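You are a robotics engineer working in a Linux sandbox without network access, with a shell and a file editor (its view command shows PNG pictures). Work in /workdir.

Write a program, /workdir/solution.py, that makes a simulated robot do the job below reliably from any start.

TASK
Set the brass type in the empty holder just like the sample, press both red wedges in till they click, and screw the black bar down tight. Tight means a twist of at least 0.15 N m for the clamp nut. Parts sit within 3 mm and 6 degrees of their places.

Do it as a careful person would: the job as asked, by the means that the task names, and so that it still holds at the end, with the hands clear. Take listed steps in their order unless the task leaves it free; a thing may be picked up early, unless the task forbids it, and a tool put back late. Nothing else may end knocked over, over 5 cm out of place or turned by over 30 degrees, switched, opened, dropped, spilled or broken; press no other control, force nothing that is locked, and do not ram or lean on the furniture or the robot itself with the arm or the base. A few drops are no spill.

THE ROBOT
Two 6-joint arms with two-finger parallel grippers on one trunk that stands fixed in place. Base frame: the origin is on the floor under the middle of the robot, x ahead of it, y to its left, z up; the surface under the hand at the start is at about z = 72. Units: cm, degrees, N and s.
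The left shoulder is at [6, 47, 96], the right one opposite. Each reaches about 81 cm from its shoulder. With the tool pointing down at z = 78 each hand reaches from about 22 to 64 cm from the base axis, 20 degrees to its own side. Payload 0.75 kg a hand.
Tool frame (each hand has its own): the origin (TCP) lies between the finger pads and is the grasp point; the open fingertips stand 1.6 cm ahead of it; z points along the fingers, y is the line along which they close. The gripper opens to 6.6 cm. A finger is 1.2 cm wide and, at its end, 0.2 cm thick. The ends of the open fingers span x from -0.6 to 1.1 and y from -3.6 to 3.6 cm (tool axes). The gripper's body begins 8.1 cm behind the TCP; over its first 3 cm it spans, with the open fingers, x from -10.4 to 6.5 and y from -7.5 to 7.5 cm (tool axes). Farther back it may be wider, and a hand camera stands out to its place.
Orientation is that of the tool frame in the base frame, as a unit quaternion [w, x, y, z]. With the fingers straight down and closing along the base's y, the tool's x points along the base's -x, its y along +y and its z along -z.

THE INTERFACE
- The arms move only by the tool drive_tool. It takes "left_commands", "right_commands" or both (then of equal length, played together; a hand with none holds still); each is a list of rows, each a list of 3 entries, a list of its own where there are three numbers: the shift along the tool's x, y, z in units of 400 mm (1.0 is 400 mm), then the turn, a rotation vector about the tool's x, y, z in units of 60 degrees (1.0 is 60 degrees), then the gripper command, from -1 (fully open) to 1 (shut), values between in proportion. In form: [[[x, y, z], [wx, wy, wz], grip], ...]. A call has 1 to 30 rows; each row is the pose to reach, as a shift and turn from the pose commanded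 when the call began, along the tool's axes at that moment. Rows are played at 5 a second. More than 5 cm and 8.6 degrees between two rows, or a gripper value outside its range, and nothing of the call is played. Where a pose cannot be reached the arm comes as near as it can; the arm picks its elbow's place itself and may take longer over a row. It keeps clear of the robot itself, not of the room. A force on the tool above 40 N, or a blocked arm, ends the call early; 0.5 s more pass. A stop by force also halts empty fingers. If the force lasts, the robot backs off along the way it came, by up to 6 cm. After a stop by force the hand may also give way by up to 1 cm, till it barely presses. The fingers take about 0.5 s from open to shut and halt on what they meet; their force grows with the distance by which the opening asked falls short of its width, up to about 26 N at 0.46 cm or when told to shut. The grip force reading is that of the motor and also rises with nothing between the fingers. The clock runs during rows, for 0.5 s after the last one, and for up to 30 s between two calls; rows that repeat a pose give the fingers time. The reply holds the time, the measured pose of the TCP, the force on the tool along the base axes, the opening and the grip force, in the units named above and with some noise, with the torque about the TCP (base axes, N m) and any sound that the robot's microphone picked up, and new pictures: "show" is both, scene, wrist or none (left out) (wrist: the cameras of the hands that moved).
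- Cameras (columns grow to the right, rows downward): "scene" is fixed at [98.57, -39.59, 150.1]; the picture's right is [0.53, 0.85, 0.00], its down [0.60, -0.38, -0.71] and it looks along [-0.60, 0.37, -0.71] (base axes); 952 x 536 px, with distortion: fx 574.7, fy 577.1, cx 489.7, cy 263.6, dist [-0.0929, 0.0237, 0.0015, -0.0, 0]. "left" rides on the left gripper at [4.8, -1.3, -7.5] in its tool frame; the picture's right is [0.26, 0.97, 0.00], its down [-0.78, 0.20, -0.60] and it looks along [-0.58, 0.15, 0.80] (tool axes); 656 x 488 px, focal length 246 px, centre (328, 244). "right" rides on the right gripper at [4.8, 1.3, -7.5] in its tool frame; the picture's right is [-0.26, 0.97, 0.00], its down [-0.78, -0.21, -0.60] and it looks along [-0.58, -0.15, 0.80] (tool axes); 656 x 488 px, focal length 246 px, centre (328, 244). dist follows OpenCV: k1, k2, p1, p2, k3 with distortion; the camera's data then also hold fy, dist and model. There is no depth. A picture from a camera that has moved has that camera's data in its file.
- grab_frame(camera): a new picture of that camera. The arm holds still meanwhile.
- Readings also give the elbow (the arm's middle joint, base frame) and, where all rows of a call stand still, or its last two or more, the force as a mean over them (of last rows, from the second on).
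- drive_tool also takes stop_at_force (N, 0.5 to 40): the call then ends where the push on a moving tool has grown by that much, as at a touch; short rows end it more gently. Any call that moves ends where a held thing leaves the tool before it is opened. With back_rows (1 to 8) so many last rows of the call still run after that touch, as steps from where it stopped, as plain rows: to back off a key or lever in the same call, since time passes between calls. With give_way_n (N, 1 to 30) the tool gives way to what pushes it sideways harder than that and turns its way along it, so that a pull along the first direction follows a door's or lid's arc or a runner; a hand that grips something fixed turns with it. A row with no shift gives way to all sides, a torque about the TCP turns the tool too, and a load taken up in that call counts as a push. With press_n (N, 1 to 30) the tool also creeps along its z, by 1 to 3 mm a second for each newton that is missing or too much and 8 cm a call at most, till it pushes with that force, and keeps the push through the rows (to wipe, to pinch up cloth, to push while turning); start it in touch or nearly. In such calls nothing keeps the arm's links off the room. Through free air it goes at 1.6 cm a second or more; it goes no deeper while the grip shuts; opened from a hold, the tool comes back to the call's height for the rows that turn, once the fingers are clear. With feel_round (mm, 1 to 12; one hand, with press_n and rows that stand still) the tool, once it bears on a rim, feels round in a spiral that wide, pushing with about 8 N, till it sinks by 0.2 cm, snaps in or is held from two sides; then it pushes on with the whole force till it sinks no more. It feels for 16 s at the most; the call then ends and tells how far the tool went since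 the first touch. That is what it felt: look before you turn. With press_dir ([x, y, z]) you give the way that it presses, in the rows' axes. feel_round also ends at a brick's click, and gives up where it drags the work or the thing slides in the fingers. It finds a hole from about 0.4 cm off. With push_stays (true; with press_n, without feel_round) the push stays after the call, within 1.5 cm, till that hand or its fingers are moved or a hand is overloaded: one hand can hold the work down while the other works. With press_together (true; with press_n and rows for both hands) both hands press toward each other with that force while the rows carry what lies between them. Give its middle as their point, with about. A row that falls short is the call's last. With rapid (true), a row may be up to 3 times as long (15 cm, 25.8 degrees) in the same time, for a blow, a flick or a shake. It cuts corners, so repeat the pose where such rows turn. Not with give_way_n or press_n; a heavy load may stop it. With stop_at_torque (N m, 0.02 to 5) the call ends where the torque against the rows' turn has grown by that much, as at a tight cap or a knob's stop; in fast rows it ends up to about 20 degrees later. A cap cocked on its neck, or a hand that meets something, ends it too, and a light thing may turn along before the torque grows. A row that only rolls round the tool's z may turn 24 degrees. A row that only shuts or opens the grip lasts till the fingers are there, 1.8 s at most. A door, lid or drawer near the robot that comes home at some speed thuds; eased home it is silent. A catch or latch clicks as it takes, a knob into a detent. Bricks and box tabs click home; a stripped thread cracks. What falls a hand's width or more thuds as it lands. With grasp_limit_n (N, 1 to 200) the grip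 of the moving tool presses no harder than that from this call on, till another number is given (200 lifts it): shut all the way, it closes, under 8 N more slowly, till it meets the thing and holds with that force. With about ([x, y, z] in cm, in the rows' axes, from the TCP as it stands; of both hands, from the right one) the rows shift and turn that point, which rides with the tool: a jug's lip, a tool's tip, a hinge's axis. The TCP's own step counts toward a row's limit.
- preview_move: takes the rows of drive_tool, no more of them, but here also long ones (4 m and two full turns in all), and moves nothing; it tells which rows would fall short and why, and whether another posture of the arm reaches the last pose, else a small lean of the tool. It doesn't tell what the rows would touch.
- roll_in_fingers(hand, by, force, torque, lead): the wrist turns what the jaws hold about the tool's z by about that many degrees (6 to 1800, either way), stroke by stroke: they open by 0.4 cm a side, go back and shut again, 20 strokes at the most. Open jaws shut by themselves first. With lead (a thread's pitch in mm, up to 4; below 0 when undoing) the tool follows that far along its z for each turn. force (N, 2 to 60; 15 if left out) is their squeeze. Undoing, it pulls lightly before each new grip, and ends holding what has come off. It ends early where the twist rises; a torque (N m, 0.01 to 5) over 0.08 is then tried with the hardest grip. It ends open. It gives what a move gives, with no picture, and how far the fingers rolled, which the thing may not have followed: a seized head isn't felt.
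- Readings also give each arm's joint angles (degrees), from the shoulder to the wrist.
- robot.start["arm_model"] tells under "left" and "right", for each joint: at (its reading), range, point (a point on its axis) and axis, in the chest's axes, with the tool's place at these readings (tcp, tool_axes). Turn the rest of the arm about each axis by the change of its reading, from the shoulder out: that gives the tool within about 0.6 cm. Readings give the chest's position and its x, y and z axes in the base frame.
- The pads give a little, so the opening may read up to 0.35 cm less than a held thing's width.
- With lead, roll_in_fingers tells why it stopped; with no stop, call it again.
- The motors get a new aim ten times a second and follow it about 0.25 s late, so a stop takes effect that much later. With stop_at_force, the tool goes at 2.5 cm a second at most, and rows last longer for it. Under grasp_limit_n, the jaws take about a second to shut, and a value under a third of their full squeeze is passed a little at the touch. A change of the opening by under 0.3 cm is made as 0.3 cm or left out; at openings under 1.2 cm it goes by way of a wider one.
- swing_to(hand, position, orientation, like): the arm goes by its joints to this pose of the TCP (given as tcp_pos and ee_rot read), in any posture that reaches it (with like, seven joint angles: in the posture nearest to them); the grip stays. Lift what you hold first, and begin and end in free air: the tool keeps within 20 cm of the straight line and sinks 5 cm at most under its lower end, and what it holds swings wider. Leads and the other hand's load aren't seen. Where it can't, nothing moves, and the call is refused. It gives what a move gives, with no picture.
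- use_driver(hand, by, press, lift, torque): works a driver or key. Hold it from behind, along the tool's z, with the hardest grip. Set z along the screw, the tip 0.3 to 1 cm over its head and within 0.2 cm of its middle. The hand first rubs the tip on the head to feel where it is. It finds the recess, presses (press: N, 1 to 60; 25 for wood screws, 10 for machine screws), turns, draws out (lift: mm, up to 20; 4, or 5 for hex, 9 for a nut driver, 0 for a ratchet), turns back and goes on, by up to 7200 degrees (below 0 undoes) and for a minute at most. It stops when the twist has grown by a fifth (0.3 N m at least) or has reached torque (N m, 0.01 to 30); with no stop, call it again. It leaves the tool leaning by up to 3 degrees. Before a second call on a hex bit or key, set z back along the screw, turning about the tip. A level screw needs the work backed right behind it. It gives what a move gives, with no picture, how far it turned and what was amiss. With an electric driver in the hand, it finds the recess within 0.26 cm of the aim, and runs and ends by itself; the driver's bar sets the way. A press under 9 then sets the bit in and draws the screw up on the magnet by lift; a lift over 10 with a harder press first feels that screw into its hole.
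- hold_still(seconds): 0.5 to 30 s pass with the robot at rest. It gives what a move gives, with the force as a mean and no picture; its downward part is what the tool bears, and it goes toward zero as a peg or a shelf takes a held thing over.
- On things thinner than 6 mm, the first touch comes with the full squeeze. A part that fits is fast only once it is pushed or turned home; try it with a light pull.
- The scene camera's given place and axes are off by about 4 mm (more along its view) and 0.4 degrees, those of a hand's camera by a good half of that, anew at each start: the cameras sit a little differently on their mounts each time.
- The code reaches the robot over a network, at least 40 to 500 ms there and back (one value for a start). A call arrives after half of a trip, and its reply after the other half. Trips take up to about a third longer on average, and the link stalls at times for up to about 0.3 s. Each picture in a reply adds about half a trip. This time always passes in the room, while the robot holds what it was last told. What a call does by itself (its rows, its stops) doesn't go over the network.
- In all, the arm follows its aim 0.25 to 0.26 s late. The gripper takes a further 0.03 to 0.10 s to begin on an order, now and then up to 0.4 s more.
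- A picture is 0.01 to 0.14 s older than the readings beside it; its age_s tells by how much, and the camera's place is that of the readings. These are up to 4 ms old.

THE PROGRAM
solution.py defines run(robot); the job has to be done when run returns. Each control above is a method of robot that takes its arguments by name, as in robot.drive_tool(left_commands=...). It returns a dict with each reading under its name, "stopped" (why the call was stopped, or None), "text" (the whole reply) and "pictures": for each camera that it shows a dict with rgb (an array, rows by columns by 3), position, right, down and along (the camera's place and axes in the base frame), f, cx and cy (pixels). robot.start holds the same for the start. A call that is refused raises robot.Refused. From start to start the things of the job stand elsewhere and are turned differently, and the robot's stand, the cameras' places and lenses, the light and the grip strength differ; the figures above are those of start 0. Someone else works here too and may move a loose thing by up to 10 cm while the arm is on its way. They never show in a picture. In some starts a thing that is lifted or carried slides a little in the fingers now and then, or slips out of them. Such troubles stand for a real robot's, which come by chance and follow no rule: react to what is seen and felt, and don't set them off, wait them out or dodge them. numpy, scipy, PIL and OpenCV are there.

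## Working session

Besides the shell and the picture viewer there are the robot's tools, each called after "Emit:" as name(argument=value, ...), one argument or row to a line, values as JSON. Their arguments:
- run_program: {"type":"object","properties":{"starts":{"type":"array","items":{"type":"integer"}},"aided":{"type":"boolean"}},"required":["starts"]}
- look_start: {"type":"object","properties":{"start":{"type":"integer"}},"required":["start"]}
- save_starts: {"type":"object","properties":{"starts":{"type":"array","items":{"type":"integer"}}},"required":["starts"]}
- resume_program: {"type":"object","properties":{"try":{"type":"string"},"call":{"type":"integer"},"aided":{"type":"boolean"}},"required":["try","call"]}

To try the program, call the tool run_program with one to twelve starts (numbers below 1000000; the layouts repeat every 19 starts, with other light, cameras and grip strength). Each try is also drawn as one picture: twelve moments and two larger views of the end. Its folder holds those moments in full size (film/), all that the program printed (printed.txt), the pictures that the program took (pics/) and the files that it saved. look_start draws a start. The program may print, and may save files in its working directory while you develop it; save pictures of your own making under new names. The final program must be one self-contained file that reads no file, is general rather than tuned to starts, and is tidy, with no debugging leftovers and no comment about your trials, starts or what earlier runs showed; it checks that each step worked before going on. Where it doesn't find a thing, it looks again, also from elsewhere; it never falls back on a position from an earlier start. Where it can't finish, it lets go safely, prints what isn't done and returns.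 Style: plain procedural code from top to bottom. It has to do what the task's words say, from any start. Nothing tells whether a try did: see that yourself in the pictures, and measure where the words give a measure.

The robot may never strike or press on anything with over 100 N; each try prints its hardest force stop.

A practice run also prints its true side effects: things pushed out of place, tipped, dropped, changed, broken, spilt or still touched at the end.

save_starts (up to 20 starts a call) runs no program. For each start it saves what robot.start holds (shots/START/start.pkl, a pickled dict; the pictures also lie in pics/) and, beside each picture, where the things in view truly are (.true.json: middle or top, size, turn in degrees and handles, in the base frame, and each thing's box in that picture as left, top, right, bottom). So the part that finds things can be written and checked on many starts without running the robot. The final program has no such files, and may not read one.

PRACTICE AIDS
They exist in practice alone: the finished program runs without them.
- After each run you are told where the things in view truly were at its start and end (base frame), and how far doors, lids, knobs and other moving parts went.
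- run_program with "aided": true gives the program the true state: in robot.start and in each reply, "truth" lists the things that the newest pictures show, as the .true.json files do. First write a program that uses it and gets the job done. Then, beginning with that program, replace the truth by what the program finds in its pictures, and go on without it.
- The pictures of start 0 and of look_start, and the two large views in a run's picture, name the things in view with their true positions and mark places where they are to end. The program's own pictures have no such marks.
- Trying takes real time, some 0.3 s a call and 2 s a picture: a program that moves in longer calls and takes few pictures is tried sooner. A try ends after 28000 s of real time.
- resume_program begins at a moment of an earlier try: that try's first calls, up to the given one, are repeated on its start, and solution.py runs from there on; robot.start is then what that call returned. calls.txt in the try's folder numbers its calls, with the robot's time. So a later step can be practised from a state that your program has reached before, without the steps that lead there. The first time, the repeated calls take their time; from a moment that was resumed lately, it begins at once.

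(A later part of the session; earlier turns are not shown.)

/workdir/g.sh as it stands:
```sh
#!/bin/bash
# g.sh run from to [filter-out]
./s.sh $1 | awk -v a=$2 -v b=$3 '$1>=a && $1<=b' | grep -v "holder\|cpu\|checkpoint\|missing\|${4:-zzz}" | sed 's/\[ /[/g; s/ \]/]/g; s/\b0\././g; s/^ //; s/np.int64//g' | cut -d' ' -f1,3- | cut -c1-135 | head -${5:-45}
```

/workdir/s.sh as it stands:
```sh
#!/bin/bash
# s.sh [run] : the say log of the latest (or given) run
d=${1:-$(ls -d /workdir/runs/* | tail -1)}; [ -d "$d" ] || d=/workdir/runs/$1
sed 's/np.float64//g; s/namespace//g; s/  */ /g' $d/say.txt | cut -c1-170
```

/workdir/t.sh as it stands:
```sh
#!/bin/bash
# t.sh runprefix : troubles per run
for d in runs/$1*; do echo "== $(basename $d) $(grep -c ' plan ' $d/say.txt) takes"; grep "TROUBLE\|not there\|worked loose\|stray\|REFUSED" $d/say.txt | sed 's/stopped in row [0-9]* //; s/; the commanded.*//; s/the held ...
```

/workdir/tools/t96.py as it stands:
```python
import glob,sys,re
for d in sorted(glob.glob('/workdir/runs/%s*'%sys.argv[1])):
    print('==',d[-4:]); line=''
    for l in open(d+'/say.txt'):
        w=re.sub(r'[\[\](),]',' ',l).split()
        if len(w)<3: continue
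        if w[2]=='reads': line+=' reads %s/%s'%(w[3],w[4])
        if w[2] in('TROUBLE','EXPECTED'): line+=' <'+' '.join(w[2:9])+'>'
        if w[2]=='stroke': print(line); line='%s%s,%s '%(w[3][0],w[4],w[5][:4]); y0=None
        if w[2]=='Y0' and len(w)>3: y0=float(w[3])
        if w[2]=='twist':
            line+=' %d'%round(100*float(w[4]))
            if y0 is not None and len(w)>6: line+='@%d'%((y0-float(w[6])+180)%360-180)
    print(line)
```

View /workdir/v/m.png

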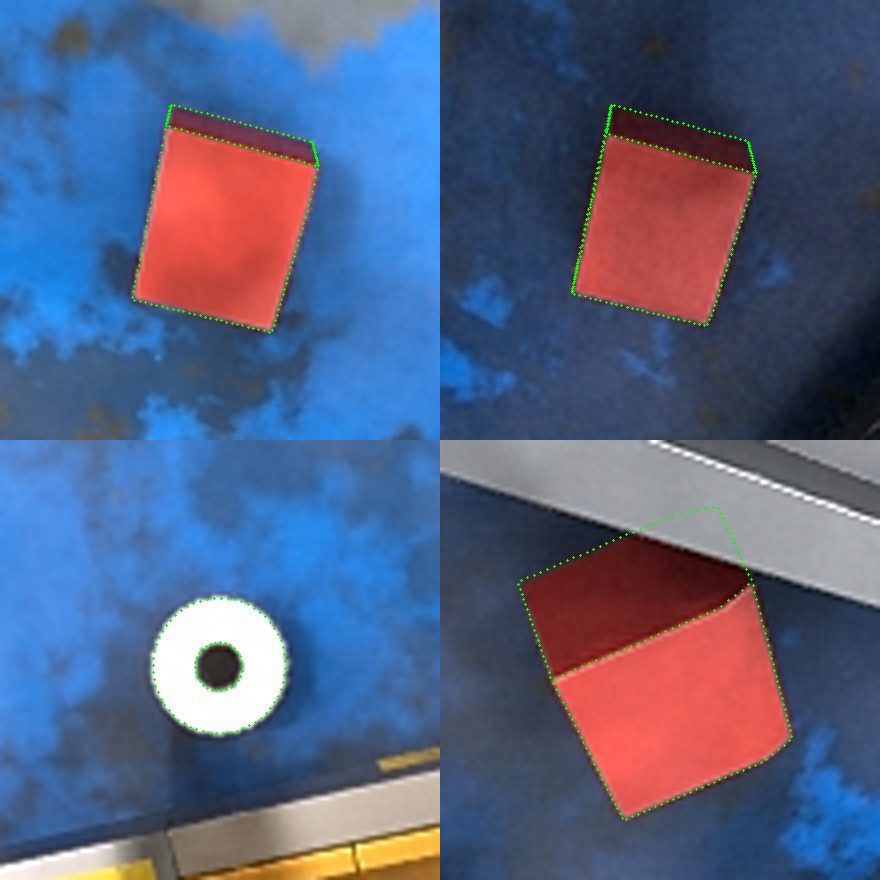

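Emit:
run_program(
  starts=[3014,3021,3022,3023,3025,3026,3027,3028,3029,3031,3034,3039],
)

```text
start 3014: the program ran to its end; ended at 1770 s after 783 calls; force stops 0; side effects: none; picture: runs/074_start3014/film.png
truly, at the start (base frame, cm): letter k type middle [39.0, 40.5, 73.6], turned -88.0 degrees; letter e type middle [42.0, 28.1, 73.6], turned -113.0 degrees; letter e type middle [47.4, 32.2, 73.6], turned -58.0 degrees; letter p type middle [38.4, 1.1, 73.6], turned -92.0 degrees; letter s type middle [53.1, 23.6, 73.6], turned 174.0 degrees; flower type middle [59.0, 8.1, 73.6], turned 89.0 degrees; letter w type middle [55.3, 15.2, 73.6], turned -16.0 degrees; letter a type middle [59.8, 37.5, 73.6], turned -120.0 degrees; letter r type middle [43.4, 20.1, 73.6], turned 97.0 degrees; letter m type middle [50.7, 37.3, 73.6], turned 42.0 degrees; flower type middle [47.0, 25.5, 73.6], turned 49.0 degrees; clamp bar middle [43.4, -15.1, 73.2], turned -74.0 degrees; red wedge middle [43.0, -0.1, 72.8], turned 34.0 degrees; clamp nut middle [59.0, -3.8, 72.7], turned -82.0 degrees; red wedge middle [41.6, 33.3, 72.8], turned 120.0 degrees; clamp nut middle [36.2, -9.3, 72.7], turned -3.0 degrees
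truly, at the end (base frame, cm): letter k type middle [55.1, -6.9, 74.8], turned -90.0 degrees; letter e type middle [55.1, -4.9, 74.9], turned -90.0 degrees; letter e type middle [55.0, -3.1, 74.8], turned -90.0 degrees; letter p type middle [55.0, -1.3, 74.9], turned -90.0 degrees; letter s type middle [55.1, 0.7, 74.8], turned -90.0 degrees; flower type middle [49.9, 3.0, 74.9], turned 90.0 degrees; letter w type middle [49.9, -6.6, 74.9], turned -90.0 degrees; letter a type middle [49.9, -4.1, 74.8], turned -90.0 degrees; letter r type middle [49.9, -1.8, 74.9], turned -90.0 degrees; letter m type middle [49.9, 0.5, 74.8], turned -90.0 degrees; flower type middle [55.0, 2.9, 74.8], turned 90.0 degrees; clamp bar middle [52.5, -1.1, 75.1], turned -90.0 degrees; red wedge middle [50.0, 5.1, 74.4], turned 89.0 degrees; clamp nut middle [52.5, 9.2, 75.5], turned 115.0 degrees; red wedge middle [55.0, 5.1, 74.4], turned 90.0 degrees; clamp nut middle [52.5, -11.2, 75.5], turned 155.0 degrees
clock 1769.7

start 3021: the program ran to its end; ended at 1772 s after 874 calls; force stops 0; side effects: none; picture: runs/074_start3021/film.png
truly, at the start (base frame, cm): letter k type middle [48.8, 33.0, 73.6], turned 175.0 degrees; letter e type middle [43.9, 7.5, 73.6], turned -46.0 degrees; letter e type middle [57.2, 16.9, 73.6], turned -118.0 degrees; letter p type middle [40.0, 40.9, 73.6], turned -3.0 degrees; letter s type middle [50.9, 22.5, 73.6], turned -107.0 degrees; flower type middle [59.9, 33.1, 73.6], turned -96.0 degrees; letter w type middle [38.0, 25.3, 73.6], turned -77.0 degrees; letter a type middle [37.9, 35.3, 73.6], turned -175.0 degrees; letter r type middle [39.3, -3.6, 73.6], turned -93.0 degrees; letter m type middle [43.1, 33.5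, 73.6], turned 43.0 degrees; flower type middle [45.6, -8.7, 73.6], turned -139.0 degrees; clamp bar middle [43.8, -34.2, 73.2], turned -87.0 degrees; red wedge middle [59.2, -3.5, 72.8], turned 127.0 degrees; clamp nut middle [48.4, -14.9, 72.7], turned 118.0 degrees; red wedge middle [38.9, 6.7, 72.8], turned -28.0 degrees; clamp nut middle [38.0, -29.5, 72.7], turned -86.0 degrees
truly, at the end (base frame, cm): letter k type middle [55.0, -6.9, 74.8], turned -90.0 degrees; letter e type middle [55.0, -4.9, 74.9], turned -90.0 degrees; letter e type middle [55.1, -3.1, 74.9], turned -90.0 degrees; letter p type middle [55.1, -1.3, 74.8], turned -90.0 degrees; letter s type middle [55.0, 0.7, 74.9], turned -90.0 degrees; flower type middle [55.1, 2.9, 74.9], turned -90.0 degrees; letter w type middle [49.9, -6.6, 74.8], turned -90.0 degrees; letter a type middle [50.0, -4.1, 74.8], turned -90.0 degrees; letter r type middle [49.9, -1.8, 74.8], turned -90.0 degrees; letter m type middle [50.0, 0.5, 74.8], turned -90.0 degrees; flower type middle [50.0, 2.9, 74.9], turned -90.0 degrees; clamp bar middle [52.5, -1.0, 75.1], turned -90.0 degrees; red wedge middle [50.0, 5.1, 74.4], turned 90.0 degrees; clamp nut middle [52.5, 9.2, 75.5], turned 81.0 degrees; red wedge middle [55.0, 5.1, 74.4], turned 89.0 degrees; clamp nut middle [52.5, -11.2, 75.5], turned 137.0 degrees
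clock 1772.3

start 3022: the program ran to its end; ended at 1533 s after 639 calls; force stops 0; side effects: none; picture: runs/074_start3022/film.png
truly, at the start (base frame, cm): letter k type middle [38.2, 29.0, 73.6], turned 27.0 degrees; letter e type middle [55.3, 38.6, 73.6], turned -100.0 degrees; letter e type middle [42.8, 12.6, 73.6], turned -177.0 degrees; letter p type middle [55.8, 33.7, 73.6], turned 156.0 degrees; letter s type middle [42.9, 27.2, 73.6], turned 11.0 degrees; flower type middle [44.3, 36.4, 73.6], turned 82.0 degrees; letter w type middle [39.0, 2.7, 73.6], turned -70.0 degrees; letter a type middle [47.2, 15.8, 73.6], turned 137.0 degrees; letter r type middle [48.9, 39.0, 73.6], turned 88.0 degrees; letter m type middle [47.7, 27.1, 73.6], turned -2.0 degrees; flower type middle [35.7, 18.2, 73.6], turned 4.0 degrees; clamp bar middle [41.5, -31.4, 73.2], turned -92.0 degrees; red wedge middle [34.5, -11.2, 72.8], turned 21.0 degrees; clamp nut middle [32.1, -4.1, 72.7], turned 33.0 degrees; red wedge middle [37.8, 11.8, 72.8], turned 44.0 degrees; clamp nut middle [36.5, -6.5, 72.7], turned 23.0 degrees
truly, at the end (base frame, cm): letter k type middle [50.1, -6.9, 74.8], turned -90.0 degrees; letter e type middle [50.0, -5.0, 74.9], turned -90.0 degrees; letter e type middle [50.1, -3.2, 74.9], turned -90.0 degrees; letter p type middle [50.1, -1.3, 74.8], turned -90.0 degrees; letter s type middle [50.0, 0.7, 74.9], turned -90.0 degrees; flower type middle [45.0, 2.9, 74.9], turned -90.0 degrees; letter w type middle [45.0, -6.6, 74.8], turned -90.0 degrees; letter a type middle [45.0, -4.1, 74.8], turned -90.0 degrees; letter r type middle [45.0, -1.8, 74.8], turned -90.0 degrees; letter m type middle [45.0, 0.5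, 74.9], turned -90.0 degrees; flower type middle [50.0, 2.9, 74.8], turned 90.0 degrees; clamp bar middle [47.6, -1.0, 75.1], turned -90.0 degrees; red wedge middle [45.0, 5.1, 74.4], turned 89.0 degrees; clamp nut middle [47.5, 9.2, 75.5], turned -1.0 degrees; red wedge middle [50.0, 5.1, 74.4], turned 90.0 degrees; clamp nut middle [47.5, -11.2, 75.5], turned -71.0 degrees
clock 1532.6

start 3023: the program ran to its end; ended at 1430 s after 669 calls; force stops 0; side effects: none; picture: runs/074_start3023/film.png
truly, at the start (base frame, cm): letter k type middle [44.3, -1.4, 73.6], turned 20.0 degrees; letter e type middle [58.9, -9.1, 73.6], turned -6.0 degrees; letter e type middle [47.5, 38.2, 73.6], turned 112.0 degrees; letter p type middle [48.7, 31.8, 73.6], turned 126.0 degrees; letter s type middle [42.6, -14.4, 73.6], turned 73.0 degrees; flower type middle [51.4, 25.2, 73.6], turned 57.0 degrees; letter w type middle [47.4, 13.5, 73.6], turned -177.0 degrees; letter a type middle [56.1, 32.5, 73.6], turned -6.0 degrees; letter r type middle [41.7, 11.7, 73.6], turned 102.0 degrees; letter m type middle [58.0, 13.4, 73.6], turned -116.0 degrees; flower type middle [39.5, 4.4, 73.6], turned -26.0 degrees; clamp bar middle [43.8, -30.8, 73.2], turned -88.0 degrees; red wedge middle [41.7, 20.7, 72.8], turned -152.0 degrees; clamp nut middle [38.3, -24.4, 72.7], turned 167.0 degrees; red wedge middle [42.9, 28.8, 72.8], turned 18.0 degrees; clamp nut middle [48.2, -14.8, 72.7], turned -86.0 degrees
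truly, at the end (base frame, cm): letter k type middle [55.0, -6.9, 74.8], turned -90.0 degrees; letter e type middle [55.0, -3.1, 74.9], turned -90.0 degrees; letter e type middle [55.0, -4.9, 74.8], turned -90.0 degrees; letter p type middle [55.0, -1.3, 74.9], turned -90.0 degrees; letter s type middle [55.0, 0.7, 74.8], turned -90.0 degrees; flower type middle [55.0, 2.9, 74.8], turned -90.0 degrees; letter w type middle [50.0, -6.6, 74.9], turned -90.0 degrees; letter a type middle [49.9, -4.1, 74.8], turned -90.0 degrees; letter r type middle [49.9, -1.8, 74.8], turned -90.0 degrees; letter m type middle [50.0, 0.5, 74.8], turned -90.0 degrees; flower type middle [49.9, 2.9, 74.9], turned -90.0 degrees; clamp bar middle [52.5, -1.0, 75.1], turned -90.0 degrees; red wedge middle [50.0, 5.1, 74.4], turned 90.0 degrees; clamp nut middle [52.5, -11.2, 75.5], turned -34.0 degrees; red wedge middle [55.0, 5.1, 74.4], turned 90.0 degrees; clamp nut middle [52.5, 9.2, 75.5], turned -107.0 degrees
clock 1430.0

start 3025: the program ran to its end; ended at 1357 s after 627 calls; force stops 0; side effects: none; picture: runs/074_start3025/film.png
truly, at the start (base frame, cm): letter k type middle [36.8, 14.3, 73.6], turned 9.0 degrees; letter e type middle [42.3, 21.0, 73.6], turned 78.0 degrees; letter e type middle [34.0, 45.4, 73.6], turned 37.0 degrees; letter p type middle [46.9, 40.9, 73.6], turned -25.0 degrees; letter s type middle [40.0, 2.9, 73.6], turned -171.0 degrees; flower type middle [35.4, 22.5, 73.6], turned -86.0 degrees; letter w type middle [51.4, 30.8, 73.6], turned -77.0 degrees; letter a type middle [39.5, 28.2, 73.6], turned 111.0 degrees; letter r type middle [39.8, -2.2, 73.6], turned 24.0 degrees; letter m type middle [41.4, 38.8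, 73.6], turned 108.0 degrees; flower type middle [40.9, 8.5, 73.6], turned -30.0 degrees; clamp bar middle [43.5, -31.0, 73.2], turned -91.0 degrees; red wedge middle [32.3, -14.4, 72.8], turned 104.0 degrees; clamp nut middle [54.4, 0.0, 72.7], turned 132.0 degrees; red wedge middle [33.3, 4.5, 72.8], turned 160.0 degrees; clamp nut middle [33.0, -4.7, 72.7], turned 75.0 degrees
truly, at the end (base frame, cm): letter k type middle [50.0, -1.9, 74.8], turned -90.0 degrees; letter e type middle [50.0, 0.0, 74.9], turned -90.0 degrees; letter e type middle [50.0, 1.8, 74.9], turned -90.0 degrees; letter p type middle [50.0, 3.7, 74.8], turned -90.0 degrees; letter s type middle [50.0, 5.6, 74.8], turned -90.0 degrees; flower type middle [50.0, 7.9, 74.9], turned 90.0 degrees; letter w type middle [44.9, -1.6, 74.8], turned -90.0 degrees; letter a type middle [45.0, 0.9, 74.8], turned -90.0 degrees; letter r type middle [44.9, 3.1, 74.8], turned -90.0 degrees; letter m type middle [45.0, 5.4, 74.8], turned -90.0 degrees; flower type middle [44.9, 7.9, 74.8], turned -90.0 degrees; clamp bar middle [47.4, 4.0, 75.1], turned 90.0 degrees; red wedge middle [45.0, 10.1, 74.4], turned -90.0 degrees; clamp nut middle [47.5, 14.2, 75.5], turned 6.0 degrees; red wedge middle [50.0, 10.1, 74.4], turned 90.0 degrees; clamp nut middle [47.5, -6.2, 75.5], turned -36.0 degrees
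clock 1357.0

start 3026: the program ran to its end; ended at 1528 s after 689 calls; force stops 0; side effects: none; picture: runs/074_start3026/film.png
truly, at the start (base frame, cm): letter k type middle [56.4, 31.6, 73.6], turned 176.0 degrees; letter e type middle [54.6, 45.0, 73.6], turned 53.0 degrees; letter e type middle [39.7, 42.4, 73.6], turned -5.0 degrees; letter p type middle [44.5, 8.2, 73.6], turned -13.0 degrees; letter s type middle [48.5, -9.6, 73.6], turned -10.0 degrees; flower type middle [47.1, 37.6, 73.6], turned 58.0 degrees; letter w type middle [44.1, 32.1, 73.6], turned 37.0 degrees; letter a type middle [42.1, 23.8, 73.6], turned 164.0 degrees; letter r type middle [52.4, 39.5, 73.6], turned 130.0 degrees; letter m type middle [57.4, 21.1, 73.6], turned 159.0 degrees; flower type middle [49.4, 27.0, 73.6], turned 73.0 degrees; clamp bar middle [42.8, -22.6, 73.2], turned -86.0 degrees; red wedge middle [38.0, -5.9, 72.8], turned -143.0 degrees; clamp nut middle [48.8, -15.2, 72.7], turned 91.0 degrees; red wedge middle [42.7, -1.7, 72.8], turned 148.0 degrees; clamp nut middle [48.0, -30.2, 72.7], turned 43.0 degrees
truly, at the end (base frame, cm): letter k type middle [55.0, -1.9, 74.8], turned -90.0 degrees; letter e type middle [55.0, 0.0, 74.8], turned -90.0 degrees; letter e type middle [55.1, 1.8, 74.8], turned -90.0 degrees; letter p type middle [55.0, 3.7, 74.9], turned -90.0 degrees; letter s type middle [55.0, 5.6, 74.9], turned -90.0 degrees; flower type middle [49.9, 7.9, 74.9], turned 90.0 degrees; letter w type middle [50.0, -1.6, 74.8], turned -90.0 degrees; letter a type middle [50.0, 0.9, 74.8], turned -90.0 degrees; letter r type middle [49.9, 3.2, 74.9], turned -90.0 degrees; letter m type middle [50.0, 5.5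, 74.9], turned -90.0 degrees; flower type middle [55.0, 7.9, 74.9], turned -90.0 degrees; clamp bar middle [52.5, 4.1, 75.1], turned -90.0 degrees; red wedge middle [55.0, 10.1, 74.4], turned 90.0 degrees; clamp nut middle [52.5, 14.2, 75.5], turned 143.0 degrees; red wedge middle [50.0, 10.1, 74.4], turned 90.0 degrees; clamp nut middle [52.5, -6.2, 75.5], turned 141.0 degrees
clock 1528.0

start 3027: the program ran to its end; ended at 1293 s after 623 calls; force stops 0; side effects: none; picture: runs/074_start3027/film.png
truly, at the start (base frame, cm): letter k type middle [43.7, 17.5, 73.6], turned 1.0 degrees; letter e type middle [53.4, 20.6, 73.6], turned 123.0 degrees; letter e type middle [33.4, 40.1, 73.6], turned -4.0 degrees; letter p type middle [55.1, 43.2, 73.6], turned -161.0 degrees; letter s type middle [32.6, 17.2, 73.6], turned -97.0 degrees; flower type middle [45.7, 27.3, 73.6], turned 174.0 degrees; letter w type middle [36.2, 27.6, 73.6], turned -47.0 degrees; letter a type middle [42.1, 22.2, 73.6], turned -163.0 degrees; letter r type middle [52.0, 27.9, 73.6], turned 50.0 degrees; letter m type middle [45.8, 41.5, 73.6], turned -166.0 degrees; flower type middle [47.9, 36.1, 73.6], turned 159.0 degrees; clamp bar middle [34.9, -2.2, 73.2], turned -94.0 degrees; red wedge middle [32.9, 34.1, 72.8], turned 120.0 degrees; clamp nut middle [54.0, -6.1, 72.7], turned -12.0 degrees; red wedge middle [54.2, 14.1, 72.8], turned -115.0 degrees; clamp nut middle [41.6, -11.3, 72.7], turned 58.0 degrees
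truly, at the end (base frame, cm): letter k type middle [50.0, -1.9, 74.9], turned -90.0 degrees; letter e type middle [50.1, 0.1, 74.8], turned -90.0 degrees; letter e type middle [50.0, 1.9, 74.8], turned -90.0 degrees; letter p type middle [50.0, 3.7, 74.8], turned -90.0 degrees; letter s type middle [50.1, 5.7, 74.8], turned -90.0 degrees; flower type middle [50.0, 7.9, 74.8], turned -90.0 degrees; letter w type middle [44.9, -1.6, 74.8], turned -90.0 degrees; letter a type middle [45.0, 0.9, 74.8], turned -90.0 degrees; letter r type middle [44.9, 3.1, 74.8], turned -90.0 degrees; letter m type middle [44.9, 5.4, 74.8], turned -90.0 degrees; flower type middle [45.0, 7.9, 74.8], turned 90.0 degrees; clamp bar middle [47.4, 4.0, 75.1], turned -90.0 degrees; red wedge middle [50.0, 10.1, 74.4], turned 90.0 degrees; clamp nut middle [47.5, 14.2, 75.5], turned 88.0 degrees; red wedge middle [45.0, 10.1, 74.4], turned 89.0 degrees; clamp nut middle [47.5, -6.2, 75.5], turned -99.0 degrees
clock 1293.3

start 3028: the program ran to its end; ended at 1270 s after 613 calls; force stops 0; side effects: none; picture: runs/074_start3028/film.png
truly, at the start (base frame, cm): letter k type middle [35.6, 4.9, 73.6], turned -68.0 degrees; letter e type middle [49.9, 1.1, 73.6], turned 0.0 degrees; letter e type middle [32.9, 32.4, 73.6], turned 131.0 degrees; letter p type middle [49.5, -4.2, 73.6], turned 61.0 degrees; letter s type middle [39.4, 30.4, 73.6], turned 23.0 degrees; flower type middle [36.3, 18.5, 73.6], turned 80.0 degrees; letter w type middle [41.1, 40.9, 73.6], turned 149.0 degrees; letter a type middle [47.5, 25.2, 73.6], turned 75.0 degrees; letter r type middle [36.3, -4.2, 73.6], turned -12.0 degrees; letter m type middle [41.8, 35.4, 73.6], turned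 -80.0 degrees; flower type middle [39.5, 13.5, 73.6], turned 18.0 degrees; clamp bar middle [32.7, -19.9, 73.2], turned -69.0 degrees; red wedge middle [41.2, 19.4, 72.8], turned 48.0 degrees; clamp nut middle [31.7, 12.3, 72.7], turned -110.0 degrees; red wedge middle [49.1, -12.4, 72.8], turned 159.0 degrees; clamp nut middle [27.9, 6.2, 72.7], turned -162.0 degrees
truly, at the end (base frame, cm): letter k type middle [45.1, -6.9, 74.8], turned -90.0 degrees; letter e type middle [45.0, -3.2, 74.9], turned -90.0 degrees; letter e type middle [45.0, -5.0, 74.9], turned -90.0 degrees; letter p type middle [45.0, -1.3, 74.8], turned -90.0 degrees; letter s type middle [45.1, 0.6, 74.8], turned -90.0 degrees; flower type middle [45.1, 2.9, 74.8], turned 90.0 degrees; letter w type middle [39.9, -6.6, 74.9], turned -90.0 degrees; letter a type middle [40.0, -4.1, 74.9], turned -90.0 degrees; letter r type middle [40.0, -1.8, 74.9], turned -90.0 degrees; letter m type middle [40.0, 0.5, 74.9], turned -90.0 degrees; flower type middle [39.9, 2.9, 74.8], turned 90.0 degrees; clamp bar middle [42.5, -1.0, 75.1], turned -90.0 degrees; red wedge middle [45.0, 5.1, 74.4], turned 90.0 degrees; clamp nut middle [42.5, -11.2, 75.5], turned -99.0 degrees; red wedge middle [40.0, 5.1, 74.4], turned 90.0 degrees; clamp nut middle [42.5, 9.2, 75.5], turned -123.0 degrees
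clock 1270.2

start 3029: the program ran to its end; ended at 1195 s after 553 calls; force stops 0; side effects: none; picture: runs/074_start3029/film.png
truly, at the start (base frame, cm): letter k type middle [34.9, -8.1, 73.6], turned 114.0 degrees; letter e type middle [42.8, 34.2, 73.6], turned -112.0 degrees; letter e type middle [37.7, 20.6, 73.6], turned -117.0 degrees; letter p type middle [48.8, 12.3, 73.6], turned -133.0 degrees; letter s type middle [34.6, -17.6, 73.6], turned 145.0 degrees; flower type middle [42.9, 15.4, 73.6], turned 63.0 degrees; letter w type middle [41.6, 27.7, 73.6], turned 1.0 degrees; letter a type middle [33.2, 27.7, 73.6], turned 97.0 degrees; letter r type middle [46.5, -16.1, 73.6], turned -95.0 degrees; letter m type middle [32.7, 10.8, 73.6], turned -161.0 degrees; flower type middle [49.0, 27.4, 73.6], turned -91.0 degrees; clamp bar middle [37.1, -38.4, 73.2], turned 83.0 degrees; red wedge middle [28.7, 16.8, 72.8], turned -95.0 degrees; clamp nut middle [29.1, 0.4, 72.7], turned -80.0 degrees; red wedge middle [35.4, -23.9, 72.8], turned 9.0 degrees; clamp nut middle [29.7, -9.6, 72.7], turned -108.0 degrees
truly, at the end (base frame, cm): letter k type middle [45.0, -6.9, 74.8], turned -90.0 degrees; letter e type middle [45.0, -4.9, 74.9], turned -90.0 degrees; letter e type middle [45.0, -3.1, 74.9], turned -90.0 degrees; letter p type middle [45.0, -1.3, 74.8], turned -90.0 degrees; letter s type middle [45.1, 0.7, 74.8], turned -90.0 degrees; flower type middle [40.0, 2.9, 74.8], turned 90.0 degrees; letter w type middle [40.0, -6.6, 74.8], turned -90.0 degrees; letter a type middle [40.0, -4.1, 74.8], turned -90.0 degrees; letter r type middle [40.0, -1.8, 74.8], turned -90.0 degrees; letter m type middle [40.0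, 0.5, 74.9], turned -90.0 degrees; flower type middle [45.1, 2.9, 74.8], turned 90.0 degrees; clamp bar middle [42.5, -1.1, 75.1], turned 90.0 degrees; red wedge middle [45.0, 5.1, 74.4], turned 90.0 degrees; clamp nut middle [42.5, 9.2, 75.5], turned -42.0 degrees; red wedge middle [40.0, 5.1, 74.4], turned 90.0 degrees; clamp nut middle [42.5, -11.2, 75.5], turned -174.0 degrees
clock 1195.4

start 3031: the program ran to its end; ended at 1213 s after 583 calls; force stops 0; side effects: none; picture: runs/074_start3031/film.png
truly, at the start (base frame, cm): letter k type middle [54.4, 11.9, 73.6], turned -77.0 degrees; letter e type middle [47.0, 39.8, 73.6], turned -94.0 degrees; letter e type middle [35.6, 29.8, 73.6], turned 178.0 degrees; letter p type middle [35.0, 3.3, 73.6], turned -87.0 degrees; letter s type middle [38.7, -7.7, 73.6], turned -138.0 degrees; flower type middle [39.7, 11.4, 73.6], turned 101.0 degrees; letter w type middle [54.3, -10.4, 73.6], turned 83.0 degrees; letter a type middle [46.1, 27.1, 73.6], turned 71.0 degrees; letter r type middle [39.9, 3.2, 73.6], turned 35.0 degrees; letter m type middle [34.5, 43.3, 73.6], turned 39.0 degrees; flower type middle [38.2, 20.4, 73.6], turned 103.0 degrees; clamp bar middle [38.3, -22.5, 73.2], turned -114.0 degrees; red wedge middle [52.8, 24.5, 72.8], turned -34.0 degrees; clamp nut middle [32.3, -6.6, 72.7], turned -118.0 degrees; red wedge middle [40.5, 30.9, 72.8], turned 137.0 degrees; clamp nut middle [32.8, 23.7, 72.7], turned 38.0 degrees
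truly, at the end (base frame, cm): letter k type middle [50.0, -1.9, 74.8], turned -90.0 degrees; letter e type middle [50.0, 1.8, 74.9], turned -90.0 degrees; letter e type middle [50.0, 0.0, 74.9], turned -90.0 degrees; letter p type middle [50.1, 3.7, 74.8], turned -90.0 degrees; letter s type middle [50.0, 5.6, 74.8], turned -90.0 degrees; flower type middle [50.1, 7.9, 74.8], turned 90.0 degrees; letter w type middle [45.0, -1.6, 74.8], turned -90.0 degrees; letter a type middle [45.0, 0.9, 74.8], turned -90.0 degrees; letter r type middle [44.9, 3.2, 74.9], turned -90.0 degrees; letter m type middle [45.0, 5.5, 74.9], turned -90.0 degrees; flower type middle [45.0, 7.9, 74.9], turned -90.0 degrees; clamp bar middle [47.4, 3.9, 75.1], turned -90.0 degrees; red wedge middle [45.0, 10.1, 74.4], turned 90.0 degrees; clamp nut middle [47.5, -6.2, 75.5], turned 130.0 degrees; red wedge middle [50.0, 10.1, 74.4], turned 90.0 degrees; clamp nut middle [47.5, 14.2, 75.5], turned 60.0 degrees
clock 1213.0

start 3034: the program ran to its end; ended at 2127 s after 961 calls; force stops 0; side effects: none; picture: runs/074_start3034/film.png
truly, at the start (base frame, cm): letter k type middle [59.2, 35.2, 73.6], turned -138.0 degrees; letter e type middle [53.5, 10.2, 73.6], turned 115.0 degrees; letter e type middle [55.9, 19.2, 73.6], turned 72.0 degrees; letter p type middle [47.1, 6.5, 73.6], turned 31.0 degrees; letter s type middle [53.9, 27.1, 73.6], turned 127.0 degrees; flower type middle [47.3, 13.0, 73.6], turned 105.0 degrees; letter w type middle [49.1, 20.7, 73.6], turned 74.0 degrees; letter a type middle [59.6, 8.5, 73.6], turned 174.0 degrees; letter r type middle [44.6, 25.8, 73.6], turned -83.0 degrees; letter m type middle [63.6, 20.4, 73.6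], turned 38.0 degrees; flower type middle [44.3, -8.1, 73.6], turned 169.0 degrees; clamp bar middle [51.6, -38.4, 73.2], turned -76.0 degrees; red wedge middle [45.1, -0.9, 72.8], turned 162.0 degrees; clamp nut middle [48.1, -17.3, 72.7], turned 101.0 degrees; red wedge middle [51.0, 1.8, 72.8], turned 72.0 degrees; clamp nut middle [51.3, -23.8, 72.7], turned -134.0 degrees
truly, at the end (base frame, cm): letter k type middle [60.0, -11.9, 74.8], turned -90.0 degrees; letter e type middle [60.0, -10.0, 74.9], turned -90.0 degrees; letter e type middle [60.0, -8.2, 74.9], turned -90.0 degrees; letter p type middle [60.1, -6.3, 74.8], turned -90.0 degrees; letter s type middle [60.0, -4.4, 74.8], turned -90.0 degrees; flower type middle [54.9, -2.1, 74.8], turned 90.0 degrees; letter w type middle [55.0, -11.6, 74.8], turned -90.0 degrees; letter a type middle [54.9, -9.1, 74.9], turned -90.0 degrees; letter r type middle [55.0, -6.9, 74.8], turned -90.0 degrees; letter m type middle [55.0, -4.5, 74.9], turned -90.0 degrees; flower type middle [60.1, -2.1, 74.8], turned 90.0 degrees; clamp bar middle [57.5, -5.9, 75.1], turned -90.0 degrees; red wedge middle [60.0, 0.1, 74.4], turned 90.0 degrees; clamp nut middle [57.5, -16.2, 75.5], turned -38.0 degrees; red wedge middle [55.0, 0.1, 74.4], turned 90.0 degrees; clamp nut middle [57.5, 4.2, 75.5], turned -4.0 degrees
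clock 2126.6

start 3039: the program ran to its end; ended at 2950 s after 1251 calls; force stops 0; side effects: none; picture: runs/074_start3039/film.png
truly, at the start (base frame, cm): letter k type middle [53.9, 34.3, 73.6], turned 26.0 degrees; letter e type middle [60.1, 21.5, 73.6], turned 163.0 degrees; letter e type middle [46.6, 34.0, 73.6], turned 24.0 degrees; letter p type middle [57.2, 7.5, 73.6], turned -5.0 degrees; letter s type middle [63.1, 8.9, 73.6], turned 13.0 degrees; flower type middle [50.4, 13.3, 73.6], turned -96.0 degrees; letter w type middle [50.0, -1.5, 73.6], turned -163.0 degrees; letter a type middle [53.7, 21.9, 73.6], turned 80.0 degrees; letter r type middle [44.0, 24.4, 73.6], turned 72.0 degrees; letter m type middle [44.3, 5.5, 73.6], turned 127.0 degrees; flower type middle [52.5, 8.3, 73.6], turned -48.0 degrees; clamp bar middle [47.3, -39.2, 73.2], turned 117.0 degrees; red wedge middle [47.2, -8.6, 72.8], turned -84.0 degrees; clamp nut middle [48.4, -16.3, 72.7], turned -54.0 degrees; red wedge middle [43.1, -8.2, 72.8], turned 1.0 degrees; clamp nut middle [48.6, -24.5, 72.7], turned -37.0 degrees
truly, at the end (base frame, cm): letter k type middle [60.0, -11.9, 74.9], turned -90.0 degrees; letter e type middle [60.0, -8.1, 74.9], turned -90.0 degrees; letter e type middle [60.0, -9.9, 74.9], turned -90.0 degrees; letter p type middle [60.0, -6.3, 74.9], turned -90.0 degrees; letter s type middle [60.1, -4.3, 74.8], turned -90.0 degrees; flower type middle [54.9, -2.1, 74.8], turned -90.0 degrees; letter w type middle [55.0, -11.6, 74.9], turned -90.0 degrees; letter a type middle [54.9, -9.1, 74.9], turned -90.0 degrees; letter r type middle [55.0, -6.8, 74.9], turned -90.0 degrees; letter m type middle [55.0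, -4.5, 74.9], turned -90.0 degrees; flower type middle [60.1, -2.1, 74.8], turned -90.0 degrees; clamp bar middle [57.5, -6.0, 75.1], turned 90.0 degrees; red wedge middle [60.0, 0.1, 74.4], turned 89.0 degrees; clamp nut middle [57.5, 4.2, 75.5], turned -11.0 degrees; red wedge middle [55.0, 0.1, 74.4], turned 92.0 degrees; clamp nut middle [57.5, -16.2, 75.5], turned 112.0 degrees
clock 2949.4
```

```bash
cd /workdir && ./t.sh 074 600; python tools/t96.py 074 | cut -c1-170 | head -30; grep -l "FAULT" runs/07[34]*/say.txt; cat runs/074*/printed.txt | head
```

```text
== 074_start3014 25 takes
116  not there 0.24;205  (left hand): SLIP;215  stray W;454  (right hand): SLIP;469  stray bar;

== 074_start3021 21 takes
839  the nut is not down tight;

== 074_start3022 20 takes
27  (left hand): SLIP;38  stray K;120  (left hand): SLIP;

== 074_start3023 21 takes

== 074_start3025 20 takes

== 074_start3026 22 takes
379  the fingers missed the nut;

== 074_start3027 18 takes

== 074_start3028 18 takes

== 074_start3029 17 takes

== 074_start3031 18 takes

== 074_start3034 33 takes
33  (left hand): SLIP;174  not there 0.25;343  (right hand): SLIP;353  stray R;

== 074_start3039 43 takes
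142  a pose is out of reach;160  a pose is out of reach;178  the E does not stand in its row as it should;188  stray E;266  the P does not stand in its row as it should;279  the E does not stand in its row as it should;289  stray E;336  a pose is out of reach;361  a pose is out of reach;378  (right hand): SLIP;431  the S does not stand in its row as it should;441  stray S;545  (right hand): SLIP;555  stray A;

== 3014
 reads 0.97/0.89 reads 0.94/0.85 <TROUBLE stopped in row 15 left hand> <TROUBLE stopped in row 6 right hand>
r19,7.5  0 2 2 1 0 4 6 18 19 26 17 10 21 8 1 27
l22,7.5  0 2 2 1 0 1 2 3 2 16 14 6 18 8 18 23 28
== 3021
 reads 0.87/0.85 reads 0.95/0.87
r21,7.5  3 -2 -2 1 2 -2 -5 4 5 -2 10 8 0 13 21 14 6 4 5 1 15 13 4 1 4 -3 16 17 11 -4 6 2 16 14 6 -4 8 -3 15 14 8 -5 5 -2 13 17 12 1 11
l19,15.0  3 4 -1 -2 3 -2 -3 1 2 -1 6 11 -1 12 17 9 6 3 -5 4 15 13 0 0 3 1 17 12 2 0 8 -1 13 13 11 1 6 1 14 12 8 0 7 -1 14 15 3 -6 9 -5 18 13 8 0 9 2 8 14 3 -5 8 7 9 0 8 -
l19,15.0  15 1 11 16 7 1 15 0 5 18 11
== 3022
 <TROUBLE stopped in row 22 left hand> <TROUBLE stopped in row 5 left hand> reads 0.93/0.91 reads 0.97/0.91
r22,0.0  0 2 0 1 -2 0 1 1 2 0 2 0 0 1 10 13 16 28 5 28 20 10 1 23
l22,0.0  3 0 3 0 3 -2 4 2 4 7 17 23 5 22 19 15 1 12
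== 3023
 reads 0.93/0.86
r22,7.5  0 1 1 -5 -2 -1 -2 4 10 16 17 28 10 27 23 13
l19,15.0  0 2 -5 -1 -5 1 4 10 20 19 22 21 30 20
== 3025
 reads 0.96/0.88
r22,0.0  0 3 6 2 5 0 1 1 2 0 -4 1 3 2 7 15 19 14 25 25 13
l22,0.0  0 0 -1 -1 0 -2 5 7 3 12 17 16 11 19 6 0 9 16
== 3026
 reads 0.92/0.88 <TROUBLE the fingers missed the nut>
r16,22.5  0 1 5 0 9 12 14 -4 8 26 27 18 30
l22,0.0  0 1 -2 0 -4 2 0 4 0 2 1 4 0 0 2 2 1 4 13 22 30 26 18 8 21
== 3027
 reads 0.93/0.9 reads 0.97/0.91
r22,0.0  3 2 2 1 -1 1 -1 4 -3 2 7 13 24 24 17 9 13 29
l22,0.0  1 0 1 -3 -2 -3 2 12 18 11 4 16 6 21 25
== 3028
clock 1769.7
clock 1772.3
clock 1532.6
clock 1430.0
clock 1357.0
clock 1528.0
clock 1293.3
clock 1270.2
clock 1195.4
clock 1213.0
```

```bash
cd /workdir && sed -n '/^# -* .*nut/,$p' src/90*; ./g.sh 074_start3021 560 875 "settled\|twist\|in hand" 60 | grep -v "turned 21"
```

```text
# ---------------------------------------------------------------- the bar and its nuts

BAR_SEAT, NUT_SEAT, THREAD_START, PITCH = RIM, RIM + BAR_TOP + .06, 3.48, .1
NUT_OPENING, NUT_STEP, TIGHT = 2 * NUT_RADIUS + 1, 7.5, .15


def ways_onto_studs(kind, y, hand, tools, widths, boxes):
    """Poses of the bar or a nut on the tips of the studs, and what each costs with each grasp.

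    The part may swing between the jaws, most of all a bar that they hold a little askew; the arm needs room for that.
    """
    ways = shift(0, y, STUD_TOP) @ turn(2, np.arange(90, 450, 180 if kind == "bar" else 15))
    lowered = shift(z=-1.2) @ ways[:, None] @ tools
    swung = sum(pose_costs(hand, lowered @ frame(TIP) @ turn(1, swing) @ frame(-TIP), widths, [], 0).clip(0, 6)
                for swing in (-5, 5))
    askew = 1.5 * (abs(abs(tools[:, 1, 1]) - .35) < .25) * (kind == "bar")
    turning = 1.5 * (1 - ways[:, :3, 0] @ loose_parts(kind)[0].pose[:3, 0])[:, None] * (kind == "bar")
    return ways, pose_costs(hand, lowered, widths + .8, boxes, .05) + sight_costs(hand, lowered) + swung / 2 + askew + turning


def slip_onto_studs(kind, y):
    """Lowers the bar or a nut, with a little slope, till a hole has gone onto a stud, and lets it go."""
    ways_for = functools.partial(ways_onto_studs, kind, y)
    part = fetch(kind, lambda *grasp: ways_for(*grasp)[1].min(0))
    hand, goal = part.hand, choose_way(part, ways_for, lambda way: way)
    holes = np.array([(-STUD_Y, 0, 0), (STUD_Y, 0, 0)] if kind == "bar" else [(0, 0, 0)])
    first = holes[carry(inverse(part.grasp @ MOUNT[hand]), holes)[:, 1].argmin()]
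    sloped = goal @ frame(first) @ turn(1, 2.2 * np.sign(first[0])) @ frame(-first)
    say('first', carry(goal, first), 'askew', np.degrees(np.arcsin(abs(part.grasp[1, 1]))), joints_for(hand, sloped @ part.grasp))  # DEV
    for _ in range(8):
        move(hand, [shift(z=.6) @ sloped @ part.grasp], 6.)
        for height, tries in ((.4, 4), (.2, 2), (0, 2), (-.2, 1), (-.45, 1), (-.7, 1)):
            settle(hand, shift(z=height) @ sloped @ part.grasp, (.06, .06, .12, .6), carry(inverse(part.grasp), first), tries)
        see_in_hand(part, over_holder=True)
        miss = carry(part.pose, holes) - carry(goal, holes)
        say('holes', *miss)  # DEV
        on = (miss[:, 2] < -.35) & (size(miss[:, :2]) < .3)
        if on.all():
            move(hand, [shift(z=THREAD_START - part.pose[2, 3]) @ tool_now(hand)] * 2, 3., [(0, 0, 0), (0, 0, -4)], rest=2)
        if on.any():
            ease(hand)
            let_go(part, .8)
            rise(hand)
            return part
    raise Trouble("the " + kind + " did not go onto the studs")


def set_bar():
    """Lays the bar over the studs. An end that stays on top of its stud is pushed across till it drops."""
    part = slip_onto_studs("bar", 0)
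    part.pose = seat = shift(z=BAR_SEAT) @ turn(2, 90 * np.sign(part.pose[1, 0]))
    mishaps = [shift(z=z) @ seat @ turn(1, slope)
               for z, slope in ((.8, 0), (1.6, 0), (2.6, 0), (.8, -4), (.8, 4), (1.4, -7), (1.4, 7))]
    for tries_left in range(6, -1, -1):
        hand = look(grid(0, 0, -STUD_Y, STUD_Y, 3, 2)[0], np.ones(11), 18)[0].hand
        part.placed = inspect(part, hand, [seat], (.06, .06, .08, .3, .3, .3), mishaps)
        if part.placed:
            part.pose = seat
            return
        high_end = carry(part.pose, (STUD_Y * np.sign(part.pose[2, 0]), 0, 0))
        say('high end', high_end)  # DEV
        if missing() or abs(part.pose[:2, 3]).max() > .8 or not tries_left:
            break
        if high_end[2] < STUD_TOP - .5:
            press(part, high_end * (1, .83, 1) + (0, 0, BAR_TOP), (4, 8))
        elif not shove(part, 180 * (high_end[0] > .05), abs(high_end[0]) + .4):
            break
    raise Trouble("the bar does not lie on its seat")


def plan_stroke(nut):
    """A hand, and its poses along the longest turn that it can give a nut whose underside is at z = 0."""
    best, boxes, y = (0, None, None), obstacles(nut), nut.pose[1, 3]
    for hand, tilt in itertools.product(HANDS, np.arange(-45, 46, 7.5)):
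        tools = shift(0, y, .5) @ turn(2, -np.arange(0, 540, NUT_STEP)) @ turn(1, 180 + tilt) @ frame(-TIP)
        low, high = (shift(z=level) @ tools for level in (NUT_SEAT, STUD_TOP))
        costs = np.maximum(*(pose_costs(hand, poses, NUT_OPENING, boxes, 0.) for poses in (low, high)))
        costs[1:][abs(np.diff(joints_for(hand, low), axis=0)).max(1) > 20] = np.inf
        for first, count in itertools.product(range(48), range(4, 22)):
            score = count / (count + 12) / (1 + costs[first:first + count + 1].max() / 6)
            if score > best[0]:
                best = (score, hand, tools[first:first + count + 1])
    if not best[0]:
        raise Trouble("no hand can turn the nut")
    return best[1:]


def grip_nut(nut, hand, stroke):
    """Takes a nut anew where a stroke begins. Gives the hand's poses as they follow the thread."""
    tools = shift(z=nut.pose[2, 3] - PITCH / 360 * NUT_STEP * np.arange(len(stroke))) @ stroke
    state.asked[hand] = NUT_OPENING
    move(hand, list(tools[steps_done(hand, tools)::-1]), 12.)
    settle(hand, tools[0], (.25, .25, .2, 9), tries=6)
    set_jaws(hand, 0)
    if abs(state.opening[hand] - 2 * NUT_RADIUS + .1) > .35:
        set_jaws(hand, NUT_OPENING)
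        raise Trouble("the fingers missed the nut")
    return tools


def steps_done(hand, tools):
    return size(gap(tools, tool_now(hand))[:, 3:]).argmin()


def end_stroke(nut, hand, tools):
    nut.pose[2, 3] = max(tools[steps_done(hand, tools), 2, 3] - tools[0, 2, 3] + nut.pose[2, 3], NUT_SEAT)
    say('turned', steps_done(hand, tools), (nut.pose[2, 3] - NUT_SEAT) * 3600, state.opening[hand], carry(tool_now(hand), TIP))  # DEV
    set_jaws(hand, NUT_OPENING, 2)


def run_down(nut, hand, stroke):
    """Spins a nut down in long strokes, till it is a sixth of a turn short of the bar or meets something."""
    for _ in range(100):
        steps = round(((nut.pose[2, 3] - NUT_SEAT) * 360 / PITCH - 60) / NUT_STEP)
        if steps < 1:
            return
        tools = grip_nut(nut, hand, stroke)
        free = move(hand, list(tools[1:steps + 1]), 12., stop_at_torque=.2)
        end_stroke(nut, hand, tools)
        if not free:
            return


def tighten(nut, hand, stroke):
    """Turns a nut on in small steps till it is finger tight: it has resisted so often that the jaws slide round it.

    The twist is read at the wrist's last joint; the first steps tell that joint's own friction.
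    """
    for _ in range(15):
        tools = grip_nut(nut, hand, stroke)
        for tool in tools[1:]:
            move(hand, [tool], 12.)
            along = tool_now(hand)[:3, 2]
            nut.twists.append(np.dot(state.reply[hand + "_wrist_torque"], along) / along[2])
            last = np.array(nut.twists[-12:]) - min(np.median(nut.twists[:5]), .05)
            tight = (last > .1).sum() >= 6 and last.max() > TIGHT
            say('twist', nut.twists[-1], last[-1], size((carry(tool_now(hand), TIP) - carry(tool, TIP))[:2]), probe(nut))  # DEV
            if tight or size((carry(tool_now(hand), TIP) - carry(tool, TIP))[:2]) > .35:
                break
        end_stroke(nut, hand, tools)
        if tight:
            return True
    return False


def screw_nut(y):
    nut = next((part for part in state.parts if part.kind == "nut" and part.placed and part.pose[1, 3] == y), None)
    if not nut:
        nut = slip_onto_studs("nut", y)
        nut.placed, nut.pose, nut.twists = True, shift(0, y, THREAD_START), []
    hand, stroke = plan_stroke(nut)
    say('stroke', hand, len(stroke), np.degrees(np.arccos(-stroke[0, 2, 2])))  # DEV
    state.asked[hand] = FULL_OPENING
    hover(hand, shift(z=nut.pose[2, 3]) @ stroke[0])
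    view = look_down(hand, nut.pose[:3, 3])
    say('Y0', probe(nut))  # DEV
    if nut.pose[2, 3] == THREAD_START:
        heights = [shift(0, y, z) for z in (NUT_SEAT, THREAD_START)]
        score, pose = ranked_fits([view], "nut", heights, (.03, .03, .3, .5, .5, 0), ())[0]
        say('nut height', score, pose[2, 3])  # DEV
        if score > .3 and pose[2, 3] < NUT_SEAT + .25:
            nut.placed, nut.pose = False, heights[0] @ UPSIDE_DOWN["nut"]
            raise Trouble("the nut is upside down, and does not take the thread")
    move(hand, [shift(z=nut.pose[2, 3] + 2) @ stroke[0]], 12.)
    run_down(nut, hand, stroke)
    tight = tighten(nut, hand, stroke[:7])
    rise(hand)
    if not tight or nut.pose[2, 3] > NUT_SEAT + .25:
        raise Trouble("the nut is not down tight")
567 turned 6 .0 2.05 [.04 -10.03 3.47]
576 turned 6 .0 2.05 [-.01 -10.16 3.44]
585 turned 6 .0 2.05 [-. -10.17 3.42]
595 turned 6 .0 2.05 [-.03 -10.19 3.42]
599 turned 1 .0 2.09 [-.03 -10.23 3.49]
601 STEP 17 screwing a nut down
601 plan nut right 5.4 [-4.13 -13.92 . .01 -. -.05] tilt 7.51 w 2.16 [-13. 1. . . . -30.]
611 plan nut left 1.42 [-12.97 .91 . . . -30.] tilt 15.0 w 2.16 False
619 way 17 [. 10.2 4.5 . . -15.] .92
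619 first [. 10.2 4.5] askew 30.04 [-37.12 53.73 58.58 -6.67 56.67 -136.66]
629 holes [.04 .06 -.53]
633 stroke left 19 15.0
635 Y0 
635 nut height .81 3.46
639 turned 18 2025.0 2.05 [-.05 10.08 4.11]
643 turned 18 1890.0 2.09 [-.03 10.15 4.1]
647 turned 18 1755.0 2.05 [-.04 10.17 3.99]
651 turned 18 1620.0 2.09 [-.07 10.12 3.97]
655 turned 18 1485.0 2.05 [-.02 10.17 3.92]
659 turned 18 1350.0 2.09 [-.02 10.14 3.93]
663 turned 18 1215.0 2.05 [-.01 10.26 3.89]
667 turned 18 1080.0 2.09 [-.05 10.17 3.82]
671 turned 18 945.0 2.05 [-.03 10.18 3.76]
675 turned 18 810.0 2.09 [-.07 10.09 3.72]
679 turned 18 675.0 2.05 [-.03 10.12 3.7]
683 turned 18 540.0 2.09 [-.06 10.08 3.69]
687 turned 18 405.0 2.05 [-.05 10.12 3.62]
691 turned 18 270.0 2.09 [-.04 10.13 3.56]
695 turned 18 135.0 2.05 [-.06 10.09 3.55]
699 turned 10 60.0 2.09 [.11 10.13 3.53]
708 turned 6 15.0 2.05 [.08 10.2 3.44]
717 turned 6 .0 2.05 [.21 10.17 3.51]
726 turned 6 .0 2.05 [.11 10.18 3.38]
735 turned 6 .0 2.05 [.2 10.14 3.48]
744 turned 6 .0 2.05 [.22 10.16 3.46]
753 turned 6 .0 2.05 [.22 10.15 3.46]
762 turned 6 .0 2.05 [.17 10.16 3.42]
773 turned 6 .0 2.05 [.12 10.17 3.12]
780 turned 4 .0 2.09 [.35 10.23 3.5]
785 turned 2 .0 2.05 [.33 10.33 3.51]
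792 turned 4 .0 2.09 [.36 10.21 3.49]
802 turned 6 .0 2.05 [.21 10.14 3.5]
814 turned 6 .0 2.07 [.24 10.14 3.41]
825 turned 6 .0 2.07 [.18 10.17 3.31]
837 turned 6 .0 2.09 [.15 10.17 3.23]
839 TROUBLE the nut is not down tight 
841 stroke left 19 15.0
843 Y0 
858 turned 6 .0 2.09 [.17 10.15 3.08]
868 turned 5 .0 2.09 [.25 10.19 3.36]
```

```bash
cd /workdir && ./g.sh 074_start3039 125 300 "settled\|zzz" 60
```

```text
130 in hand P .79 1.92 [.02 -.07 .05 -.6 -.09 -.18]
133 plan P right 5.45 [-12.97 5.83 . -. -. -90.] tilt 37.5 w 2.0 False
141 in hand P .76 1.92 [.07 -.01 .06 -.29 7.98 .52]
141 way 0 (yaw=(-90.0), lean=-24, start=(.32412211686050296), rest=(-9), short=0) inf
142 TROUBLE a pose is out of reach 
151 rows in doubt
151 plan P right 5.46 [-13.06 6.04 . -. -. -90.] tilt 37.5 w 2.0 False
159 in hand P .64 1.92 [.1 -. .08 -.04 7.84 .4]
159 way 0 (yaw=(-90.0), lean=-24, start=(.32412211686050296), rest=(-9), short=0) inf
160 TROUBLE a pose is out of reach 
171 rows in doubt E
174 inspected E .26 [-.09 -.31 -.] .27 [.1 .4 .3 13.4 7.1 1.3]
176 inspected E .22 [-.1 -.32 -.] .27 [.1 .5 .3 15.1 7.4 2.2]
178 inspected E .13 [.06 -.29 -.01] .21 [. .1 .1 6.5 10.6 -.5]
178 TROUBLE the E does not stand in its row as it should 
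188 stray E [2.75 -.75 2.] .47 [2.51 -2.95 2.02 -70. 67.32 71.15] -.09
190 rows in doubt
190 plan E right 25.97 [2.51 -2.95 2.02 -70. 67.32 71.15] tilt 32.99 w 2.0 [-9.4 7.5 .9 -58.11 75.73 58.11]
198 in hand E .64 1.92 [.07 -.02 .06 1.33 .06 -1.07]
201 plan E left 9.74 [-9.43 7.51 .9 -58.11 75.73 58.11] tilt 45.0 w 2.0 [-9. 9. . -. -. -105.]
213 in hand E .57 1.92 [-.09 -.1 .09 -.38 -.37 .43]
218 plan E left 8.54 [-8.69 9.05 . -. .03 74.63] tilt 22.53 w 2.0 [-9. 9. . -. -. -165.]
226 in hand E .91 1.92 [.1 -.01 .09 -.24 -.43 -1.18]
229 plan E right 4.41 [-8.95 8.77 . -. -. -165.] tilt 30.0 w 2.0 False
239 in hand E .94 1.92 [-.08 -.02 .05 .05 .05 .04]
239 way 4 (yaw=(-90.0), lean=-16, start=(-1.5258778831394966), rest=(-9), short=0) 2.59
241 down [-.06 -.04 -.07 -.45 .07 .19] 1.92 64.63
242 slid [-.04 -.02 -.09 .12 .04 .09]
247 inspected E .98 [.03 .06 -.] .53 [.1 -.1 .2 -2.2 -13. -.1]
247 plan P right 5.45 [-12.84 5.62 -. -.01 .03 -89.08] tilt 37.51 w 2.0 False
254 in hand P .66 1.92 [.11 -.01 .06 .15 7.96 .3]
254 way 0 (yaw=(-90.0), lean=-24, start=(.3342899479892546), rest=(-9), short=0) inf
256 down [-.46 .99 .78 .42 -.67 .99] 1.92 67.06
257 slid [-.61 1.55 .73 1.05 -.77 1.24]
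262 inspected P .29 [-.04 -.7 -.] .72 [-.7 .1 .5 .5 18.7 1.8]
264 inspected P .28 [.26 .04 .01] .61 [-.8 .1 .5 1.2 19.1 2.]
266 inspected P .09 [-.03 .02 .01] .7 [-.9 . .5 -.3 21.9 .9]
266 TROUBLE the P does not stand in its row as it should 
272 rows in doubt E
275 inspected E .29 [.14 1.32 .01] .29 [.5 .6 .5 3. -18.3 -.6]
277 inspected E .3 [.01 1.34 .] .25 [.2 .7 .2 4.6 -7.5 .4]
279 inspected E .37 [.01 .6 .01] .26 [-. . .1 6.2 5.1 2.1]
279 TROUBLE the E does not stand in its row as it should 
289 stray E [2.75 -.5 2.] .38 [2.5 -2.97 2.01 -68.44 -69.53 -69.08] -.09
291 rows in doubt
291 plan E right 24.7 [2.5 -2.97 2.01 -68.44 -69.53 -69.08] tilt 31.69 w 2.0 [-13. 4.45 .9 -69.28 -69.28 -69.28]
300 in hand E .49 1.92 [.01 -.06 .8 .85 -.1 -.79]
```

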